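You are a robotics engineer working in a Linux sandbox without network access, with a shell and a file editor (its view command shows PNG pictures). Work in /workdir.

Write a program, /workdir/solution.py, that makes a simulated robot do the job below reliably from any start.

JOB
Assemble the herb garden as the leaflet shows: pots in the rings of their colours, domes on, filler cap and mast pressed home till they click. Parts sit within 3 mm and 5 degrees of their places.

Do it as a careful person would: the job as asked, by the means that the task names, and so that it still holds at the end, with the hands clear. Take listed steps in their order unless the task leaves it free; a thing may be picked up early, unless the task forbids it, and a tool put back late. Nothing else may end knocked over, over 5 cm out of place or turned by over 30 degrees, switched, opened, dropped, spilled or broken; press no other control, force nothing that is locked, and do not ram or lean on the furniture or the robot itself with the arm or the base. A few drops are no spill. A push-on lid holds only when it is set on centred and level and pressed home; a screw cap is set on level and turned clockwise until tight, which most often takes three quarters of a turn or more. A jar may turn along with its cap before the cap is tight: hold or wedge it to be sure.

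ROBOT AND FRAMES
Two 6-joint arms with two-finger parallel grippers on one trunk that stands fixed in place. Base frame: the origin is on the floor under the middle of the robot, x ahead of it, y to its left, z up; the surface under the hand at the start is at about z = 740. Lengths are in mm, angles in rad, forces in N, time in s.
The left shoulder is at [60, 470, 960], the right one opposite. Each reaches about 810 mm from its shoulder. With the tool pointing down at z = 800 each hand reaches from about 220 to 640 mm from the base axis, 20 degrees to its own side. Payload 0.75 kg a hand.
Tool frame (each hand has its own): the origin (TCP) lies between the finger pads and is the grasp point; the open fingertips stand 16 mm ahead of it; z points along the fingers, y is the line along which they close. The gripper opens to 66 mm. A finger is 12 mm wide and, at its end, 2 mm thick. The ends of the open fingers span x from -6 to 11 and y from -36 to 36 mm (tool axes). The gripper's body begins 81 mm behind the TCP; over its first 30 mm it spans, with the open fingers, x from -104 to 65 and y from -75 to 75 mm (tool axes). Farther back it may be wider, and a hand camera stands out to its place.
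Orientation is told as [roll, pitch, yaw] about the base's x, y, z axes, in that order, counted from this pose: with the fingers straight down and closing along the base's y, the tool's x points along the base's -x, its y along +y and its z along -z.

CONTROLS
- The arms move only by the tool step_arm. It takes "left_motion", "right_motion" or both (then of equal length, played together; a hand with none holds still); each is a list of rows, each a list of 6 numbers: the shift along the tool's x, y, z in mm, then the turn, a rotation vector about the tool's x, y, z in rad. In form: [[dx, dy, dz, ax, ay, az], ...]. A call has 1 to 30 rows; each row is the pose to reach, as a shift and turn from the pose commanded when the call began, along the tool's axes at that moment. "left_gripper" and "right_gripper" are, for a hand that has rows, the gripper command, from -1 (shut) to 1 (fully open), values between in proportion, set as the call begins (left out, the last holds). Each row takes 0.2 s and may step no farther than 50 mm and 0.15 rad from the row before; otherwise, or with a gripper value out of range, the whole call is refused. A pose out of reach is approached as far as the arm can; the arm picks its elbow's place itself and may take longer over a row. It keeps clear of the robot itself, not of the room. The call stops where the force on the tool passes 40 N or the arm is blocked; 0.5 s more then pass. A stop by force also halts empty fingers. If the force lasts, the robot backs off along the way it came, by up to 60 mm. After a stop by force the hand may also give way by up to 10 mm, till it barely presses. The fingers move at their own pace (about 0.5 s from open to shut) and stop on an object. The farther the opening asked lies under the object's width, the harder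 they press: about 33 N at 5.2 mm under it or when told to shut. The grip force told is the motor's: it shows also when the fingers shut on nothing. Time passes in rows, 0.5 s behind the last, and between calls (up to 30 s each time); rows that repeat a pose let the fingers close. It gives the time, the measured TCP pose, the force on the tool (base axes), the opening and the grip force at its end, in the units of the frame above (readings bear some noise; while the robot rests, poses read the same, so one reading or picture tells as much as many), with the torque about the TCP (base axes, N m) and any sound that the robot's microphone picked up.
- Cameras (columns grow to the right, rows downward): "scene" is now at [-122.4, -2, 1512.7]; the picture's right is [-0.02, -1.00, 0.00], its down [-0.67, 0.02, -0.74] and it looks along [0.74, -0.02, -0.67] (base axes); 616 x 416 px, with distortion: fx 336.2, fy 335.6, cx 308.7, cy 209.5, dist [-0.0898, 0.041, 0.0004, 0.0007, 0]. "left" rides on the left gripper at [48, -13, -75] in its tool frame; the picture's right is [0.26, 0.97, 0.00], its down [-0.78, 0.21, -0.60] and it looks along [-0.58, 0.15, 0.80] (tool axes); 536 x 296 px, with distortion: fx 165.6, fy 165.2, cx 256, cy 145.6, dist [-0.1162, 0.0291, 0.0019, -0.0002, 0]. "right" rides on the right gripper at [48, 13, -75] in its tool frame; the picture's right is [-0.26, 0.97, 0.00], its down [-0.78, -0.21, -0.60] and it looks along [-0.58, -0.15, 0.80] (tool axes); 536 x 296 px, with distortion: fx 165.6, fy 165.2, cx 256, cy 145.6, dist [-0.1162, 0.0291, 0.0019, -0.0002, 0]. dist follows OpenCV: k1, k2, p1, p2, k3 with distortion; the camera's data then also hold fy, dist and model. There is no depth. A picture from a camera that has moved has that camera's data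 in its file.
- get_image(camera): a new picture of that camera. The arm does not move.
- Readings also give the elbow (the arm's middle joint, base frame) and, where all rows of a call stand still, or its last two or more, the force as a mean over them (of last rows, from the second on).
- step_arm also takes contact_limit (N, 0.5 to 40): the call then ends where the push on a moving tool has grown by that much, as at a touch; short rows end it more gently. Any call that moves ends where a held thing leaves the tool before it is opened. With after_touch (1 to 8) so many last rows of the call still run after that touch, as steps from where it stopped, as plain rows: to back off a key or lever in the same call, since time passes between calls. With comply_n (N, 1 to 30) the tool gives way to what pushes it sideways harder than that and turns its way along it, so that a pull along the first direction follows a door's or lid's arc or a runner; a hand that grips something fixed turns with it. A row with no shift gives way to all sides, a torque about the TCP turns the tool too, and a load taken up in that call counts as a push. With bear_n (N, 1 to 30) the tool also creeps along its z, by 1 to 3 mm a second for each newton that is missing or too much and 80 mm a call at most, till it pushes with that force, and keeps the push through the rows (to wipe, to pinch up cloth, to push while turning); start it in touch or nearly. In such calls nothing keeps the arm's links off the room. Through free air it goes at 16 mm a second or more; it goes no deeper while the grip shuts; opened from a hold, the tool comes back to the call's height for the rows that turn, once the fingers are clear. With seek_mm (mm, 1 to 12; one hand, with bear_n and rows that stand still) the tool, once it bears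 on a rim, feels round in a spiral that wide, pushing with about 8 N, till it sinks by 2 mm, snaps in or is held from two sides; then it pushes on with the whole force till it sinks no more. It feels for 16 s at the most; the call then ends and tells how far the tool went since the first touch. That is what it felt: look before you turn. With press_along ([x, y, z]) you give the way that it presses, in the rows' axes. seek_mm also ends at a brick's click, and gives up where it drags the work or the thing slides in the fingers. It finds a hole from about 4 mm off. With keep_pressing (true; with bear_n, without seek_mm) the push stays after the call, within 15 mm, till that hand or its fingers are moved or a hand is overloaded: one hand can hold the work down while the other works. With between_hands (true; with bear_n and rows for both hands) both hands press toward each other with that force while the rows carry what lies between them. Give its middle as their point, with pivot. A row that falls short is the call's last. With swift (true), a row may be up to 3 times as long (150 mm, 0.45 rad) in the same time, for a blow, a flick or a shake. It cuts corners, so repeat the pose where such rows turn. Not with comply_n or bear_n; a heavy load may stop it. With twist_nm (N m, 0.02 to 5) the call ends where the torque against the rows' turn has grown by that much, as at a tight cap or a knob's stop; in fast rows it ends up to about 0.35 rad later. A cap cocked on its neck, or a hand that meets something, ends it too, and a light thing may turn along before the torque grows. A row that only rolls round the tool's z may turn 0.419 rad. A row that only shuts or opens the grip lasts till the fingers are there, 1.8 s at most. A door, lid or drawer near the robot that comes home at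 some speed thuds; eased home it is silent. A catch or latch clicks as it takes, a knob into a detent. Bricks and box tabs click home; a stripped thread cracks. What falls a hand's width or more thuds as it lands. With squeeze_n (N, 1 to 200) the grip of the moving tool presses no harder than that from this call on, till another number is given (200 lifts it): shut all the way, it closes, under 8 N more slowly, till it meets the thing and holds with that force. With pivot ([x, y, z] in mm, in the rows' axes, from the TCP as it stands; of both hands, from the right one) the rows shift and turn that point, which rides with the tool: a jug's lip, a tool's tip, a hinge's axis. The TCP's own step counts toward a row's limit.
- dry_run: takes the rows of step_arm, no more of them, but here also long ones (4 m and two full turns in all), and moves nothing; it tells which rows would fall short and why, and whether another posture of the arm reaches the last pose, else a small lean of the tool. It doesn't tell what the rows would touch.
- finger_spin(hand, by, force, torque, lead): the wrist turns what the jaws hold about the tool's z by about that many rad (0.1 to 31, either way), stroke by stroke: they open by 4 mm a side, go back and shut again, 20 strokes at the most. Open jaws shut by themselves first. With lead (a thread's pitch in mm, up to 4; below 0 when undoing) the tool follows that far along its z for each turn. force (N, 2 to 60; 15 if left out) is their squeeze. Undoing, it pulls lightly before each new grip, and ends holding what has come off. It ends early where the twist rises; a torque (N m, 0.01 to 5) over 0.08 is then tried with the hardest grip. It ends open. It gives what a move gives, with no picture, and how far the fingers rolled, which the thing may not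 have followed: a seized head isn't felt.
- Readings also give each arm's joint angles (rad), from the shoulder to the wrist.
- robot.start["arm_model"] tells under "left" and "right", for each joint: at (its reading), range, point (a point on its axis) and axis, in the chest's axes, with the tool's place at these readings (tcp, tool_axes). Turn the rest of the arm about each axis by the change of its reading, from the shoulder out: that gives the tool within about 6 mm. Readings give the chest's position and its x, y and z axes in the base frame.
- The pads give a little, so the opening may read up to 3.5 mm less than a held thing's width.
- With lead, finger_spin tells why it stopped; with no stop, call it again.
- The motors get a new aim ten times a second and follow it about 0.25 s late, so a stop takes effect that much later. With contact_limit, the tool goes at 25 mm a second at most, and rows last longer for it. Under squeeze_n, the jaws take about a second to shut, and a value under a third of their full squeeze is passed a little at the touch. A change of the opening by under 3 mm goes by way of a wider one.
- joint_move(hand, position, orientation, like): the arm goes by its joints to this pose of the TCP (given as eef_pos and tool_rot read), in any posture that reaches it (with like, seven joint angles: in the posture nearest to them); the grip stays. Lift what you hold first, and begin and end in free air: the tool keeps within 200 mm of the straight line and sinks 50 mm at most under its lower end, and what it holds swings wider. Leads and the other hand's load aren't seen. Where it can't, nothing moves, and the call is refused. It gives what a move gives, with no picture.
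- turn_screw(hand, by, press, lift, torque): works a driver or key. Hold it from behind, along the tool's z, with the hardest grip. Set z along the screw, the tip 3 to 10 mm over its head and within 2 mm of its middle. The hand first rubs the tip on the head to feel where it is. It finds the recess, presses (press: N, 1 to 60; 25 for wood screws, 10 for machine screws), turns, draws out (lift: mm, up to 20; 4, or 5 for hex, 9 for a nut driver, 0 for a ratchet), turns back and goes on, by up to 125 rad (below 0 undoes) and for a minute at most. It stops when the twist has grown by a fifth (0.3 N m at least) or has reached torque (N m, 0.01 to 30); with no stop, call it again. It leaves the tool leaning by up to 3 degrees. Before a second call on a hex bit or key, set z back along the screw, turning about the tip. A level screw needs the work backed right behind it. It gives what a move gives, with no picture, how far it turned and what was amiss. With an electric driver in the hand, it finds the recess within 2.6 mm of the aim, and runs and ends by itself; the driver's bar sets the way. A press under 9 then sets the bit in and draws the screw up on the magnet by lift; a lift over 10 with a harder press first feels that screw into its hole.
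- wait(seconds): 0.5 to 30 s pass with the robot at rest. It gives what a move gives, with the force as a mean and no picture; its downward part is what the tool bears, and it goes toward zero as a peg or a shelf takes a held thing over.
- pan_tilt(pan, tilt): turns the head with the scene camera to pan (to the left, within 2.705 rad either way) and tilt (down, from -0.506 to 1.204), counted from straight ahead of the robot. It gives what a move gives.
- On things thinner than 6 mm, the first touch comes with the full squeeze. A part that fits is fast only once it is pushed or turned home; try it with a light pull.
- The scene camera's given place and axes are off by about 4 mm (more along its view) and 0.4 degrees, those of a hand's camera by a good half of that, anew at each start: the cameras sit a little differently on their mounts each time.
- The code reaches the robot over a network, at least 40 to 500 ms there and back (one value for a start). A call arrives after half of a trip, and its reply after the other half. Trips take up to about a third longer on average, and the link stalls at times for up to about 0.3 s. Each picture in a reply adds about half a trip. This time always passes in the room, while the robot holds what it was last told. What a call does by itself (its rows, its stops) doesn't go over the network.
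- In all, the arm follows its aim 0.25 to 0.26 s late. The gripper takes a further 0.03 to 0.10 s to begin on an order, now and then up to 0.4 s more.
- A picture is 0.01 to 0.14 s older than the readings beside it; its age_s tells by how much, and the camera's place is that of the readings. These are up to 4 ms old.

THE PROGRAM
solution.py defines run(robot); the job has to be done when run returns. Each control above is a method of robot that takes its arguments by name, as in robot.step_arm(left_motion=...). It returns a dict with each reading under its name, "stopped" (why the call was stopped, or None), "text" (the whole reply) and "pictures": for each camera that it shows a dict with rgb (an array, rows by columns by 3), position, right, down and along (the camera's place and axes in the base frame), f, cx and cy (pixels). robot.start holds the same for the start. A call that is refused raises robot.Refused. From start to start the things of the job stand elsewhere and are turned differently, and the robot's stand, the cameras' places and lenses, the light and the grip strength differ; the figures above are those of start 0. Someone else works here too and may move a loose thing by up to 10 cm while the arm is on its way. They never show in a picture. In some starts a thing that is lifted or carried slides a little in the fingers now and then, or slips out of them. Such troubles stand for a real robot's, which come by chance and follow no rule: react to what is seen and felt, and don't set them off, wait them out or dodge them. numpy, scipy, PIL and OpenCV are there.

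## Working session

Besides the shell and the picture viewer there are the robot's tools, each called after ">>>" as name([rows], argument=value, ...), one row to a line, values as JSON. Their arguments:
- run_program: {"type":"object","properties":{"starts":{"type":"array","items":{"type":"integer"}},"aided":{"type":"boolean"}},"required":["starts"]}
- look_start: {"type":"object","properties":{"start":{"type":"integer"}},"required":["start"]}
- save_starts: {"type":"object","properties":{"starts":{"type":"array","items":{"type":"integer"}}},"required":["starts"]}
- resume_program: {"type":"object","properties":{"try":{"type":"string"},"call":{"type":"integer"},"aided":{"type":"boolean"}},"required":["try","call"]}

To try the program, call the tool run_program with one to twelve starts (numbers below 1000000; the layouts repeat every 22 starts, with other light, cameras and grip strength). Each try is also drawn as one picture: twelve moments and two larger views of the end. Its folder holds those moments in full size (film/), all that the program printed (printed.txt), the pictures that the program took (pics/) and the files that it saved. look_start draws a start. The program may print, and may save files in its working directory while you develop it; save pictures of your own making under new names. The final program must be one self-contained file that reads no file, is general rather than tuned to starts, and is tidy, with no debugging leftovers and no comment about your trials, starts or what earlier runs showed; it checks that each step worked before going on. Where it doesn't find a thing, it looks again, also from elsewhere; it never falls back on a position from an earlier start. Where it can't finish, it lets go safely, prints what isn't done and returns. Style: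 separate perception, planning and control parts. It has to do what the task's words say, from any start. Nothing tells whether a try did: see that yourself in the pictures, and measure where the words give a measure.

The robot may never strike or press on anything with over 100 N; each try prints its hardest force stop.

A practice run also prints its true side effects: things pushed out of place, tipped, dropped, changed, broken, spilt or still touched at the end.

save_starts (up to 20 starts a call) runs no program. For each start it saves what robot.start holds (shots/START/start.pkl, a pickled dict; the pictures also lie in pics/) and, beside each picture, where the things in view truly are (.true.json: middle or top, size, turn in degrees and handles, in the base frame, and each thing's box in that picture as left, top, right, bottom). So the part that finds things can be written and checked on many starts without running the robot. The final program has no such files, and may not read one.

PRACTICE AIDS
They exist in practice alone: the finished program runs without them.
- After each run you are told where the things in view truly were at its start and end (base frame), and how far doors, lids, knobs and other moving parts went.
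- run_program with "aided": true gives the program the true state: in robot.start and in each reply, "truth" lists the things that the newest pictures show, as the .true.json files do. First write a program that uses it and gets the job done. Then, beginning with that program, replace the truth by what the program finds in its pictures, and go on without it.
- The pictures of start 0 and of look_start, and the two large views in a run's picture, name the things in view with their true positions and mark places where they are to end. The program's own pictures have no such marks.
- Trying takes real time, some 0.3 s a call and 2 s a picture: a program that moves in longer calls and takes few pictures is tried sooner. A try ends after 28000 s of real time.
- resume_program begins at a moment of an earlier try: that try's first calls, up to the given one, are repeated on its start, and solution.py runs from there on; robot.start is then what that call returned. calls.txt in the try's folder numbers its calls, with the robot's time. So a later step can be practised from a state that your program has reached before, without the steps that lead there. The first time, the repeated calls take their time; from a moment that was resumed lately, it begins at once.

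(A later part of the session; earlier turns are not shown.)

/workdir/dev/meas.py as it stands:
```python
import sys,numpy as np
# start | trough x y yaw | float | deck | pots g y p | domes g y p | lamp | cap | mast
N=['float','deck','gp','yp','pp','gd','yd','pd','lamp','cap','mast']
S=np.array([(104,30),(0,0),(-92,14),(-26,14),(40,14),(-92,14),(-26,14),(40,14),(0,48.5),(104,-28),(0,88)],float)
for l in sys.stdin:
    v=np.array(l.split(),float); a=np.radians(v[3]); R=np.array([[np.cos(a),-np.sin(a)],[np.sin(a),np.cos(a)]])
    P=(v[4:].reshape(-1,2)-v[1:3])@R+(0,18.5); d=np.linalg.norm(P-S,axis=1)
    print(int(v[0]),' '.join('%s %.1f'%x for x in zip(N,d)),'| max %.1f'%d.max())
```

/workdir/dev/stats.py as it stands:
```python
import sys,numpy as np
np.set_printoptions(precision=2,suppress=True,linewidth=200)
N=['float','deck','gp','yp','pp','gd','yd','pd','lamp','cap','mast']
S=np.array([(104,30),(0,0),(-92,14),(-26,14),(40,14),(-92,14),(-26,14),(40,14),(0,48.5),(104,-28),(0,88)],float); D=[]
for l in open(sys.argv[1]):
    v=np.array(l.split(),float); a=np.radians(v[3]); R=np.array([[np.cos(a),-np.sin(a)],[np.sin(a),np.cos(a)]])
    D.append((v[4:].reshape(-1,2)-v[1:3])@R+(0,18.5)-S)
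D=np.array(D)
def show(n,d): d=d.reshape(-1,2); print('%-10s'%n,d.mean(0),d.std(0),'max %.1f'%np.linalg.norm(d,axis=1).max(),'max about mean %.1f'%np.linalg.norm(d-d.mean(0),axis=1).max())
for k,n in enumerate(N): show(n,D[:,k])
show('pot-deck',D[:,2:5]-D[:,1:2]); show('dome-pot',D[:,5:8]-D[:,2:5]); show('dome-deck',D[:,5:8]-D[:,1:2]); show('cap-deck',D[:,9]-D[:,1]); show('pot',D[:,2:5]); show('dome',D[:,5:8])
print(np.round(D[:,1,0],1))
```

>>> run_program(starts=[556,557,558,559,560,561,562,563,564,565,566,567])

```text
start 556: the program ran to its end; ended at 821 s after 452 calls; force stops 0; side effects: none; picture: runs/063_start556/film.png
truly, at the start (base frame, mm): herb trough middle [506.0, -43.0, 776.0], turned -97.0 degrees; float gauge middle [521.0, -230.0, 781.0], turned -79.0 degrees; pot deck middle [405.0, 277.0, 755.0], turned -57.0 degrees; basil pot middle [401.0, -430.0, 777.0], turned -68.0 degrees; seedling dome middle [510.0, -444.0, 761.0], turned -105.0 degrees; thyme pot middle [591.0, -267.0, 777.0], turned -84.0 degrees; seedling dome middle [614.0, -348.0, 761.0], turned -104.0 degrees; sage pot middle [483.0, -300.0, 777.0], turned -86.0 degrees; seedling dome middle [697.0, -449.0, 761.0], turned -68.0 degrees; grow lamp middle [612.0, 315.0, 755.0], turned -96.0 degrees; filler cap middle [535.0, -365.0, 748.0], turned -86.0 degrees; lamp mast middle [686.0, -256.0, 863.0], turned -83.0 degrees; mast holder middle [686.0, -256.0, 760.0], turned -83.0 degrees
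truly, at the end (base frame, mm): herb trough middle [381.0, -20.0, 776.0], turned -107.0 degrees; float gauge middle [361.0, -123.0, 791.0], turned -52.0 degrees; pot deck middle [363.0, -15.0, 817.0], turned -107.0 degrees; basil pot middle [404.0, 68.0, 799.0], turned -86.0 degrees; seedling dome middle [403.0, 69.0, 834.0], turned -93.0 degrees; thyme pot middle [384.0, 5.0, 799.0], turned -58.0 degrees; seedling dome middle [364.0, -58.0, 834.0], turned -61.0 degrees; sage pot middle [364.0, -58.0, 799.0], turned -52.0 degrees; seedling dome middle [384.0, 6.0, 834.0], turned -11.0 degrees; grow lamp middle [410.0, -30.0, 977.0], turned -107.0 degrees; filler cap middle [305.0, -106.0, 817.0], turned -29.0 degrees; lamp mast middle [448.0, -41.0, 877.0], turned -17.0 degrees
The herb garden is assembled.

start 557: the program ran to its end; ended at 678 s after 425 calls; force stops 0; side effects: none; picture: runs/063_start557/film.png
truly, at the start (base frame, mm): herb trough middle [550.0, -40.0, 776.0], turned -79.0 degrees; float gauge middle [355.0, -167.0, 781.0], turned -88.0 degrees; pot deck middle [394.0, 297.0, 755.0], turned -73.0 degrees; basil pot middle [417.0, -421.0, 777.0], turned -118.0 degrees; seedling dome middle [538.0, -464.0, 761.0], turned -97.0 degrees; thyme pot middle [559.0, -252.0, 777.0], turned -78.0 degrees; seedling dome middle [631.0, -346.0, 761.0], turned -100.0 degrees; sage pot middle [390.0, -276.0, 777.0], turned -94.0 degrees; seedling dome middle [710.0, -454.0, 761.0], turned -86.0 degrees; grow lamp middle [652.0, 341.0, 755.0], turned -108.0 degrees; filler cap middle [473.0, -303.0, 748.0], turned -126.0 degrees; lamp mast middle [650.0, -254.0, 863.0], turned -95.0 degrees
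truly, at the end (base frame, mm): herb trough middle [379.0, -19.0, 776.0], turned -103.0 degrees; float gauge middle [367.0, -123.0, 791.0], turned -115.0 degrees; pot deck middle [360.0, -15.0, 817.0], turned -103.0 degrees; basil pot middle [393.0, 71.0, 799.0], turned -132.0 degrees; seedling dome middle [393.0, 71.0, 834.0], turned -74.0 degrees; thyme pot middle [379.0, 7.0, 799.0], turned -42.0 degrees; seedling dome middle [364.0, -57.0, 834.0], turned -55.0 degrees; sage pot middle [365.0, -57.0, 799.0], turned -76.0 degrees; seedling dome middle [380.0, 7.0, 834.0], turned -38.0 degrees; grow lamp middle [408.0, -25.0, 976.0], turned -103.0 degrees; filler cap middle [310.0, -111.0, 817.0], turned -93.0 degrees; lamp mast middle [447.0, -34.0, 877.0], turned -13.0 degrees
The herb garden is assembled.

start 558: the program ran to its end; ended at 863 s after 442 calls; force stops 0; side effects: none; picture: runs/063_start558/film.png
truly, at the start (base frame, mm): herb trough middle [558.0, -15.0, 776.0], turned -90.0 degrees; float gauge middle [339.0, -120.0, 781.0], turned -52.0 degrees; pot deck middle [447.0, 306.0, 755.0], turned -110.0 degrees; basil pot middle [376.0, -350.0, 777.0], turned -108.0 degrees; seedling dome middle [487.0, -435.0, 761.0], turned -83.0 degrees; thyme pot middle [543.0, -229.0, 777.0], turned -118.0 degrees; seedling dome middle [646.0, -339.0, 761.0], turned -103.0 degrees; sage pot middle [332.0, -198.0, 777.0], turned -93.0 degrees; seedling dome middle [635.0, -424.0, 761.0], turned -70.0 degrees; grow lamp middle [681.0, 274.0, 755.0], turned -60.0 degrees; filler cap middle [427.0, -250.0, 748.0], turned -66.0 degrees; lamp mast middle [642.0, -244.0, 863.0], turned -92.0 degrees; mast holder middle [642.0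, -244.0, 760.0], turned -92.0 degrees
truly, at the end (base frame, mm): herb trough middle [380.0, -15.0, 776.0], turned -102.0 degrees; float gauge middle [369.0, -119.0, 791.0], turned -94.0 degrees; pot deck middle [362.0, -11.0, 817.0], turned -102.0 degrees; basil pot middle [395.0, 77.0, 799.0], turned -134.0 degrees; seedling dome middle [380.0, 12.0, 834.0], turned -19.0 degrees; thyme pot middle [381.0, 12.0, 799.0], turned -85.0 degrees; seedling dome middle [395.0, 78.0, 834.0], turned -56.0 degrees; sage pot middle [367.0, -53.0, 799.0], turned -106.0 degrees; seedling dome middle [367.0, -54.0, 834.0], turned -24.0 degrees; grow lamp middle [409.0, -21.0, 976.0], turned -102.0 degrees; filler cap middle [313.0, -107.0, 817.0], turned -34.0 degrees; lamp mast middle [447.0, -30.0, 877.0], turned -12.0 degrees
The herb garden is assembled.

start 559: the program ran to its end; ended at 773 s after 456 calls; force stops 0; side effects: none; picture: runs/063_start559/film.png
truly, at the start (base frame, mm): herb trough middle [579.0, -30.0, 776.0], turned -101.0 degrees; float gauge middle [467.0, -257.0, 781.0], turned -93.0 degrees; pot deck middle [425.0, 319.0, 755.0], turned -71.0 degrees; basil pot middle [457.0, -423.0, 777.0], turned -68.0 degrees; seedling dome middle [552.0, -457.0, 761.0], turned -123.0 degrees; thyme pot middle [579.0, -234.0, 777.0], turned -82.0 degrees; seedling dome middle [668.0, -351.0, 761.0], turned -62.0 degrees; sage pot middle [390.0, -330.0, 777.0], turned -60.0 degrees; seedling dome middle [654.0, -423.0, 761.0], turned -86.0 degrees; grow lamp middle [645.0, 270.0, 755.0], turned -91.0 degrees; filler cap middle [500.0, -346.0, 748.0], turned -86.0 degrees; lamp mast middle [666.0, -263.0, 863.0], turned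 -83.0 degrees
truly, at the end (base frame, mm): herb trough middle [382.0, -29.0, 776.0], turned -114.0 degrees; float gauge middle [350.0, -129.0, 791.0], turned -101.0 degrees; pot deck middle [366.0, -22.0, 817.0], turned -114.0 degrees; basil pot middle [416.0, 57.0, 799.0], turned -84.0 degrees; seedling dome middle [389.0, -3.0, 834.0], turned -72.0 degrees; thyme pot middle [389.0, -3.0, 799.0], turned -41.0 degrees; seedling dome middle [416.0, 56.0, 834.0], turned -55.0 degrees; sage pot middle [362.0, -64.0, 799.0], turned -35.0 degrees; seedling dome middle [362.0, -65.0, 834.0], turned -34.0 degrees; grow lamp middle [409.0, -41.0, 976.0], turned -114.0 degrees; filler cap middle [299.0, -106.0, 817.0], turned -51.0 degrees; lamp mast middle [445.0, -57.0, 877.0], turned -24.0 degrees
The herb garden is assembled.

start 560: the program ran to its end; ended at 702 s after 474 calls; force stops 0; side effects: none; picture: runs/063_start560/film.png
truly, at the start (base frame, mm): herb trough middle [590.0, -9.0, 776.0], turned -100.0 degrees; float gauge middle [354.0, -183.0, 781.0], turned -127.0 degrees; pot deck middle [477.0, 318.0, 755.0], turned -89.0 degrees; basil pot middle [406.0, -414.0, 777.0], turned -70.0 degrees; seedling dome middle [547.0, -451.0, 761.0], turned -116.0 degrees; thyme pot middle [552.0, -273.0, 777.0], turned -72.0 degrees; seedling dome middle [635.0, -325.0, 761.0], turned -98.0 degrees; sage pot middle [461.0, -327.0, 777.0], turned -96.0 degrees; seedling dome middle [730.0, -373.0, 761.0], turned -95.0 degrees; grow lamp middle [645.0, 340.0, 755.0], turned -88.0 degrees; filler cap middle [527.0, -360.0, 748.0], turned -91.0 degrees; lamp mast middle [663.0, -224.0, 863.0], turned -110.0 degrees; mast holder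 middle [663.0, -224.0, 760.0], turned -110.0 degrees
truly, at the end (base frame, mm): herb trough middle [375.0, -13.0, 776.0], turned -108.0 degrees; float gauge middle [354.0, -115.0, 791.0], turned -142.0 degrees; pot deck middle [358.0, -7.0, 817.0], turned -108.0 degrees; basil pot middle [400.0, 77.0, 799.0], turned -87.0 degrees; seedling dome middle [399.0, 77.0, 834.0], turned -76.0 degrees; thyme pot middle [379.0, 13.0, 799.0], turned -7.0 degrees; seedling dome middle [378.0, 13.0, 834.0], turned -56.0 degrees; sage pot middle [360.0, -49.0, 799.0], turned -52.0 degrees; seedling dome middle [360.0, -49.0, 834.0], turned -81.0 degrees; grow lamp middle [403.0, -22.0, 976.0], turned -108.0 degrees; filler cap middle [300.0, -97.0, 817.0], turned -50.0 degrees; lamp mast middle [441.0, -34.0, 877.0], turned -18.0 degrees
green dome, attempt 1: the green dome is not where it was
The herb garden is assembled.

start 561: the program ran to its end; ended at 751 s after 492 calls; force stops 0; side effects: none; picture: runs/063_start561/film.png
truly, at the start (base frame, mm): herb trough middle [586.0, -11.0, 776.0], turned -76.0 degrees; float gauge middle [382.0, -119.0, 781.0], turned -85.0 degrees; pot deck middle [429.0, 320.0, 755.0], turned -101.0 degrees; basil pot middle [373.0, -304.0, 777.0], turned -114.0 degrees; seedling dome middle [445.0, -407.0, 761.0], turned -79.0 degrees; thyme pot middle [552.0, -246.0, 777.0], turned -93.0 degrees; seedling dome middle [724.0, -363.0, 761.0], turned -69.0 degrees; sage pot middle [460.0, -334.0, 777.0], turned -89.0 degrees; seedling dome middle [649.0, -469.0, 761.0], turned -64.0 degrees; grow lamp middle [646.0, 287.0, 755.0], turned -84.0 degrees; filler cap middle [569.0, -392.0, 748.0],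 turned -110.0 degrees; lamp mast middle [651.0, -236.0, 863.0], turned -101.0 degrees; mast holder middle [651.0, -236.0, 760.0], turned -101.0 degrees
truly, at the end (base frame, mm): herb trough middle [376.0, 3.0, 776.0], turned -90.0 degrees; float gauge middle [388.0, -101.0, 791.0], turned -85.0 degrees; pot deck middle [358.0, 4.0, 817.0], turned -90.0 degrees; basil pot middle [373.0, 97.0, 799.0], turned -10.0 degrees; seedling dome middle [371.0, -37.0, 834.0], turned -34.0 degrees; thyme pot middle [373.0, 30.0, 799.0], turned -64.0 degrees; seedling dome middle [373.0, 30.0, 834.0], turned -23.0 degrees; sage pot middle [372.0, -36.0, 799.0], turned -45.0 degrees; seedling dome middle [373.0, 96.0, 834.0], turned -4.0 degrees; grow lamp middle [406.0, 3.0, 976.0], turned -90.0 degrees; filler cap middle [330.0, -100.0, 817.0], turned -64.0 degrees; lamp mast middle [445.0, 3.0, 877.0], turned 0.0 degrees
The herb garden is assembled.

start 562: the program ran to its end; ended at 784 s after 534 calls; force stops 0; side effects: none; picture: runs/063_start562/film.png
truly, at the start (base frame, mm): herb trough middle [533.0, -23.0, 776.0], turned -113.0 degrees; float gauge middle [428.0, -241.0, 781.0], turned -97.0 degrees; pot deck middle [440.0, 310.0, 755.0], turned -88.0 degrees; basil pot middle [445.0, -442.0, 777.0], turned -125.0 degrees; seedling dome middle [548.0, -478.0, 761.0], turned -78.0 degrees; thyme pot middle [531.0, -237.0, 777.0], turned -100.0 degrees; seedling dome middle [619.0, -353.0, 761.0], turned -91.0 degrees; sage pot middle [358.0, -244.0, 777.0], turned -75.0 degrees; seedling dome middle [619.0, -448.0, 761.0], turned -95.0 degrees; grow lamp middle [637.0, 299.0, 755.0], turned -82.0 degrees; filler cap middle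 [448.0, -321.0, 748.0], turned -117.0 degrees; lamp mast middle [626.0, -264.0, 863.0], turned -80.0 degrees; mast holder middle [626.0, -264.0, 760.0], turned -80.0 degrees
truly, at the end (base frame, mm): herb trough middle [381.0, -29.0, 776.0], turned -113.0 degrees; float gauge middle [350.0, -129.0, 791.0], turned -73.0 degrees; pot deck middle [365.0, -22.0, 817.0], turned -113.0 degrees; basil pot middle [414.0, 57.0, 799.0], turned -14.0 degrees; seedling dome middle [361.0, -64.0, 834.0], turned -26.0 degrees; thyme pot middle [388.0, -2.0, 799.0], turned -80.0 degrees; seedling dome middle [387.0, -3.0, 834.0], turned -84.0 degrees; sage pot middle [361.0, -64.0, 799.0], turned -68.0 degrees; seedling dome middle [414.0, 57.0, 834.0], turned -44.0 degrees; grow lamp middle [408.0, -41.0, 976.0], turned -113.0 degrees; filler cap middle [298.0, -107.0, 817.0], turned -80.0 degrees; lamp mast middle [445.0, -56.0, 877.0], turned -23.0 degrees; mast holder middle [623.0, -265.0, 760.0], turned -80.0 degrees
The herb garden is assembled.

start 563: the program ran to its end; ended at 871 s after 468 calls; force stops 0; side effects: none; picture: runs/063_start563/film.png
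truly, at the start (base frame, mm): herb trough middle [507.0, -27.0, 776.0], turned -120.0 degrees; float gauge middle [454.0, -234.0, 781.0], turned -95.0 degrees; pot deck middle [443.0, 314.0, 755.0], turned -83.0 degrees; basil pot middle [346.0, -282.0, 777.0], turned -124.0 degrees; seedling dome middle [448.0, -476.0, 761.0], turned -103.0 degrees; thyme pot middle [528.0, -243.0, 777.0], turned -100.0 degrees; seedling dome middle [714.0, -361.0, 761.0], turned -110.0 degrees; sage pot middle [442.0, -306.0, 777.0], turned -59.0 degrees; seedling dome middle [551.0, -428.0, 761.0], turned -122.0 degrees; grow lamp middle [628.0, 347.0, 755.0], turned -72.0 degrees; filler cap middle [457.0, -390.0, 748.0], turned -83.0 degrees; lamp mast middle [628.0, -261.0, 863.0], turned -95.0 degrees; mast holder middle [628.0, -261.0, 760.0], turned -95.0 degrees
truly, at the end (base frame, mm): herb trough middle [378.0, -29.0, 776.0], turned -114.0 degrees; float gauge middle [346.0, -129.0, 791.0], turned -81.0 degrees; pot deck middle [362.0, -21.0, 817.0], turned -114.0 degrees; basil pot middle [412.0, 58.0, 799.0], turned -41.0 degrees; seedling dome middle [384.0, -2.0, 834.0], turned -52.0 degrees; thyme pot middle [385.0, -2.0, 799.0], turned -63.0 degrees; seedling dome middle [358.0, -63.0, 834.0], turned -104.0 degrees; sage pot middle [359.0, -62.0, 799.0], turned -37.0 degrees; seedling dome middle [411.0, 57.0, 834.0], turned -101.0 degrees; grow lamp middle [405.0, -41.0, 976.0], turned -114.0 degrees; filler cap middle [294.0, -104.0, 817.0], turned -48.0 degrees; lamp mast middle [441.0, -57.0, 877.0], turned -24.0 degrees; mast holder middle [627.0, -262.0, 760.0], turned -95.0 degrees
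The herb garden is assembled.

start 564: the program ran to its end; ended at 744 s after 573 calls; force stops 0; side effects: none; picture: runs/063_start564/film.png
truly, at the start (base frame, mm): herb trough middle [542.0, -12.0, 776.0], turned -101.0 degrees; float gauge middle [425.0, -214.0, 781.0], turned -66.0 degrees; pot deck middle [539.0, 337.0, 755.0], turned -93.0 degrees; basil pot middle [386.0, -418.0, 777.0], turned -68.0 degrees; seedling dome middle [491.0, -440.0, 761.0], turned -91.0 degrees; thyme pot middle [541.0, -230.0, 777.0], turned -78.0 degrees; seedling dome middle [645.0, -335.0, 761.0], turned -81.0 degrees; sage pot middle [343.0, -225.0, 777.0], turned -71.0 degrees; seedling dome middle [636.0, -404.0, 761.0], turned -92.0 degrees; grow lamp middle [737.0, 289.0, 755.0], turned -58.0 degrees; filler cap middle [464.0, -292.0, 748.0], turned -83.0 degrees; lamp mast middle [628.0, -253.0, 863.0], turned -85.0 degrees; mast holder middle [628.0, -253.0, 760.0], turned -85.0 degrees
truly, at the end (base frame, mm): herb trough middle [381.0, -21.0, 776.0], turned -113.0 degrees; float gauge middle [350.0, -121.0, 791.0], turned -52.0 degrees; pot deck middle [365.0, -14.0, 817.0], turned -113.0 degrees; basil pot middle [414.0, 64.0, 799.0], turned 94.0 degrees; seedling dome middle [413.0, 64.0, 834.0], turned 5.0 degrees; thyme pot middle [388.0, 4.0, 799.0], turned -57.0 degrees; seedling dome middle [388.0, 4.0, 834.0], turned -74.0 degrees; sage pot middle [362.0, -57.0, 799.0], turned -66.0 degrees; seedling dome middle [362.0, -57.0, 834.0], turned -40.0 degrees; grow lamp middle [409.0, -32.0, 976.0], turned -113.0 degrees; filler cap middle [298.0, -99.0, 817.0], turned -60.0 degrees; lamp mast middle [445.0, -48.0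, 877.0], turned -23.0 degrees; mast holder middle [627.0, -253.0, 760.0], turned -85.0 degrees
green pot, attempt 1: the green pot is not where it was
The herb garden is assembled.

start 565: the program ran to its end; ended at 886 s after 440 calls; force stops 0; side effects: none; picture: runs/063_start565/film.png
truly, at the start (base frame, mm): herb trough middle [540.0, -7.0, 776.0], turned -84.0 degrees; float gauge middle [443.0, -237.0, 781.0], turned -130.0 degrees; pot deck middle [516.0, 340.0, 755.0], turned -84.0 degrees; basil pot middle [357.0, -402.0, 777.0], turned -99.0 degrees; seedling dome middle [493.0, -436.0, 761.0], turned -114.0 degrees; thyme pot middle [522.0, -215.0, 777.0], turned -79.0 degrees; seedling dome middle [636.0, -348.0, 761.0], turned -54.0 degrees; sage pot middle [356.0, -209.0, 777.0], turned -109.0 degrees; seedling dome middle [660.0, -463.0, 761.0], turned -93.0 degrees; grow lamp middle [758.0, 276.0, 755.0], turned -111.0 degrees; filler cap middle [542.0, -306.0, 748.0], turned -87.0 degrees; lamp mast middle [628.0, -238.0, 863.0], turned -74.0 degrees
truly, at the end (base frame, mm): herb trough middle [375.0, -4.0, 776.0], turned -90.0 degrees; float gauge middle [386.0, -107.0, 791.0], turned -131.0 degrees; pot deck middle [357.0, -3.0, 817.0], turned -90.0 degrees; basil pot middle [371.0, 89.0, 799.0], turned 18.0 degrees; seedling dome middle [371.0, 23.0, 834.0], turned -53.0 degrees; thyme pot middle [371.0, 22.0, 799.0], turned -65.0 degrees; seedling dome middle [369.0, 88.0, 834.0], turned -12.0 degrees; sage pot middle [371.0, -43.0, 799.0], turned -95.0 degrees; seedling dome middle [370.0, -44.0, 834.0], turned -33.0 degrees; grow lamp middle [405.0, -4.0, 976.0], turned -90.0 degrees; filler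 cap middle [330.0, -107.0, 817.0], turned -25.0 degrees; lamp mast middle [444.0, -3.0, 877.0], turned 0.0 degrees
The herb garden is assembled.

start 566: the program ran to its end; ended at 944 s after 520 calls; force stops 0; side effects: none; picture: runs/063_start566/film.png
truly, at the start (base frame, mm): herb trough middle [500.0, -11.0, 776.0], turned -101.0 degrees; float gauge middle [353.0, -207.0, 781.0], turned -107.0 degrees; pot deck middle [479.0, 327.0, 755.0], turned -98.0 degrees; basil pot middle [376.0, -367.0, 777.0], turned -96.0 degrees; seedling dome middle [547.0, -474.0, 761.0], turned -71.0 degrees; thyme pot middle [551.0, -256.0, 777.0], turned -88.0 degrees; seedling dome middle [635.0, -345.0, 761.0], turned -83.0 degrees; sage pot middle [476.0, -343.0, 777.0], turned -85.0 degrees; seedling dome middle [710.0, -443.0, 761.0], turned -106.0 degrees; grow lamp middle [652.0, 304.0, 755.0], turned -81.0 degrees; filler cap middle [561.0, -377.0, 748.0], turned -99.0 degrees; lamp mast middle [635.0, -251.0, 863.0], turned -81.0 degrees; mast holder middle [635.0, -251.0, 760.0], turned -81.0 degrees
truly, at the end (base frame, mm): herb trough middle [377.0, -30.0, 776.0], turned -114.0 degrees; float gauge middle [346.0, -130.0, 791.0], turned -100.0 degrees; pot deck middle [361.0, -22.0, 817.0], turned -114.0 degrees; basil pot middle [411.0, 57.0, 799.0], turned -136.0 degrees; seedling dome middle [357.0, -64.0, 834.0], turned -21.0 degrees; thyme pot middle [384.0, -4.0, 799.0], turned -66.0 degrees; seedling dome middle [410.0, 57.0, 834.0], turned -47.0 degrees; sage pot middle [358.0, -63.0, 799.0], turned -50.0 degrees; seedling dome middle [383.0, -4.0, 834.0], turned -55.0 degrees; grow lamp middle [404.0, -42.0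, 977.0], turned -113.0 degrees; filler cap middle [294.0, -106.0, 817.0], turned -62.0 degrees; lamp mast middle [441.0, -57.0, 877.0], turned -23.0 degrees
deck, attempt 1: the deck is not where it was
The herb garden is assembled.

start 567: the program ran to its end; ended at 679 s after 442 calls; force stops 0; side effects: none; picture: runs/063_start567/film.png
truly, at the start (base frame, mm): herb trough middle [506.0, 4.0, 776.0], turned -90.0 degrees; float gauge middle [362.0, -212.0, 781.0], turned -89.0 degrees; pot deck middle [467.0, 296.0, 755.0], turned -93.0 degrees; basil pot middle [380.0, -336.0, 777.0], turned -99.0 degrees; seedling dome middle [474.0, -432.0, 761.0], turned -85.0 degrees; thyme pot middle [540.0, -218.0, 777.0], turned -86.0 degrees; seedling dome middle [642.0, -322.0, 761.0], turned -100.0 degrees; sage pot middle [482.0, -321.0, 777.0], turned -103.0 degrees; seedling dome middle [558.0, -443.0, 761.0], turned -101.0 degrees; grow lamp middle [671.0, 281.0, 755.0], turned -100.0 degrees; filler cap middle [432.0, -247.0, 748.0], turned -120.0 degrees; lamp mast middle [625.0, -200.0, 863.0], turned -97.0 degrees; mast holder middle [625.0, -200.0, 760.0], turned -97.0 degrees
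truly, at the end (base frame, mm): herb trough middle [378.0, -8.0, 776.0], turned -101.0 degrees; float gauge middle [370.0, -113.0, 791.0], turned -68.0 degrees; pot deck middle [360.0, -5.0, 817.0], turned -101.0 degrees; basil pot middle [391.0, 83.0, 799.0], turned 8.0 degrees; seedling dome middle [365.0, -47.0, 834.0], turned -35.0 degrees; thyme pot middle [378.0, 17.0, 799.0], turned -44.0 degrees; seedling dome middle [390.0, 82.0, 834.0], turned -52.0 degrees; sage pot middle [366.0, -47.0, 799.0], turned -68.0 degrees; seedling dome middle [378.0, 17.0, 834.0], turned -37.0 degrees; grow lamp middle [408.0, -14.0, 976.0], turned -101.0 degrees; filler cap middle [313.0, -102.0, 817.0], turned -101.0 degrees; lamp mast middle [447.0, -21.0, 877.0], turned -11.0 degrees
The herb garden is assembled.
```

```bash
cd /workdir/dev; cat > ends063.txt <<'EOF'
556 381 -20 -107 361 -123 363 -15 404 68 384 5 364 -58 403 69 384 6 364 -58 410 -30 305 -106 448 -41
557 379 -19 -103 367 -123 360 -15 393 71 379 7 365 -57 393 71 380 7 364 -57 408 -25 310 -111 447 -34
558 380 -15 -102 369 -119 362 -11 395 77 381 12 367 -53 395 78 380 12 367 -54 409 -21 313 -107 447 -30
559 382 -29 -114 350 -129 366 -22 416 57 389 -3 362 -64 416 56 389 -3 362 -65 409 -41 299 -106 445 -57
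560 375 -13 -108 354 -115 358 -7 400 77 379 13 360 -49 399 77 378 13 360 -49 403 -22 300 -97 441 -34
561 376 3 -90 388 -101 358 4 373 97 373 30 372 -36 373 96 373 30 371 -37 406 3 330 -100 445 3
562 381 -29 -113 350 -129 365 -22 414 57 388 -2 361 -64 414 57 387 -3 361 -64 408 -41 298 -107 445 -56
563 378 -29 -114 346 -129 362 -21 412 58 385 -2 359 -62 411 57 384 -2 358 -63 405 -41 294 -104 441 -57
564 381 -21 -113 350 -121 365 -14 414 64 388 4 362 -57 413 64 388 4 362 -57 409 -32 298 -99 445 -48
565 375 -4 -90 386 -107 357 -3 371 89 371 22 371 -43 369 88 371 23 370 -44 405 -4 330 -107 444 -3
566 377 -30 -114 346 -130 361 -22 411 57 384 -4 358 -63 410 57 383 -4 357 -64 404 -42 294 -106 441 -57
567 378 -8 -101 370 -113 360 -5 391 83 378 17 366 -47 390 82 378 17 365 -47 408 -14 313 -102 447 -21
EOF
python meas.py < ends063.txt; python stats.py ends063.txt | tail -7; cd ..; python - <<'EOF'
import cv2,glob,numpy as np
ims=[]
for s in range(556,568):
    im=cv2.imread(sorted(glob.glob(f'runs/063_start{s}/film/*.png'))[-1]); h,w=im.shape[:2]
    c=cv2.resize(im[int(.2*h):int(.78*h),int(.33*w):int(.72*w)],(330,330),interpolation=cv2.INTER_CUBIC); cv2.putText(c,str(s),(3,16),0,.55,(0,0,255),2); ims.append(c)
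cv2.imwrite('m.png',np.vstack([np.hstack(ims[i:i+4]) for i in (0,4,8)]))
EOF
```

```text
556 float 0.6 deck 0.5 gp 1.4 yp 1.2 pp 1.5 gd 0.7 yd 0.3 pd 1.5 lamp 1.3 cap 1.1 mast 0.9 | max 1.5
557 float 0.2 deck 1.0 gp 2.4 yp 1.5 pp 0.6 gd 2.4 yd 0.6 pd 1.6 lamp 0.8 cap 1.2 mast 0.7 | max 2.4
558 float 0.6 deck 0.2 gp 1.1 yp 0.6 pp 0.3 gd 2.1 yd 1.2 pd 0.9 lamp 0.4 cap 0.1 mast 1.1 | max 2.1
559 float 0.4 deck 1.0 gp 0.7 yp 0.7 pp 0.5 gd 1.1 yd 0.7 pd 1.3 lamp 0.5 cap 2.0 mast 0.6 | max 2.0
560 float 0.5 deck 0.7 gp 1.4 yp 0.3 pp 1.8 gd 1.1 yd 0.8 pd 1.8 lamp 0.6 cap 1.5 mast 0.5 | max 1.8
561 float 0.5 deck 1.1 gp 2.5 yp 1.8 pp 1.1 gd 1.8 yd 1.8 pd 0.5 lamp 0.0 cap 1.1 mast 0.5 | max 2.5
562 float 1.0 deck 1.1 gp 1.3 yp 1.6 pp 0.2 gd 1.3 yd 0.3 pd 0.2 lamp 0.7 cap 0.6 mast 0.2 | max 1.6
563 float 0.4 deck 1.0 gp 1.3 yp 1.5 pp 2.2 gd 0.3 yd 1.5 pd 0.8 lamp 0.5 cap 1.3 mast 0.6 | max 2.2
564 float 1.0 deck 1.1 gp 1.9 yp 1.2 pp 1.2 gd 1.5 yd 1.2 pd 1.2 lamp 0.8 cap 0.6 mast 0.2 | max 1.9
565 float 1.1 deck 1.1 gp 1.1 yp 0.5 pp 1.1 gd 1.5 yd 1.1 pd 0.5 lamp 0.0 cap 1.8 mast 1.1 | max 1.8
566 float 0.9 deck 1.0 gp 1.3 yp 0.7 pp 2.2 gd 1.2 yd 0.6 pd 0.8 lamp 0.5 cap 1.8 mast 1.4 | max 2.2
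567 float 0.9 deck 0.6 gp 0.2 yp 1.5 pp 0.6 gd 1.6 yd 1.5 pd 1.1 lamp 0.6 cap 0.9 mast 0.8 | max 1.6
pot-deck   [-0.08 -0.12] [0.69 0.54] max 1.5 max about mean 1.4
dome-pot   [ 0.34 -0.42] [0.65 0.59] max 2.2 max about mean 1.7
dome-deck  [ 0.26 -0.54] [0.65 0.72] max 2.2 max about mean 2.2
cap-deck   [0.07 0.23] [0.35 0.64] max 1.2 max about mean 1.1
pot        [-0.34  0.31] [1.01 0.76] max 2.5 max about mean 2.8
dome       [ 0.   -0.11] [0.85 0.89] max 2.4 max about mean 2.3
[ 0.5  0.4 -0.2  0.1 -0.5 -1.  -0.2 -0.8 -0.2 -1.  -0.8  0.5]
```

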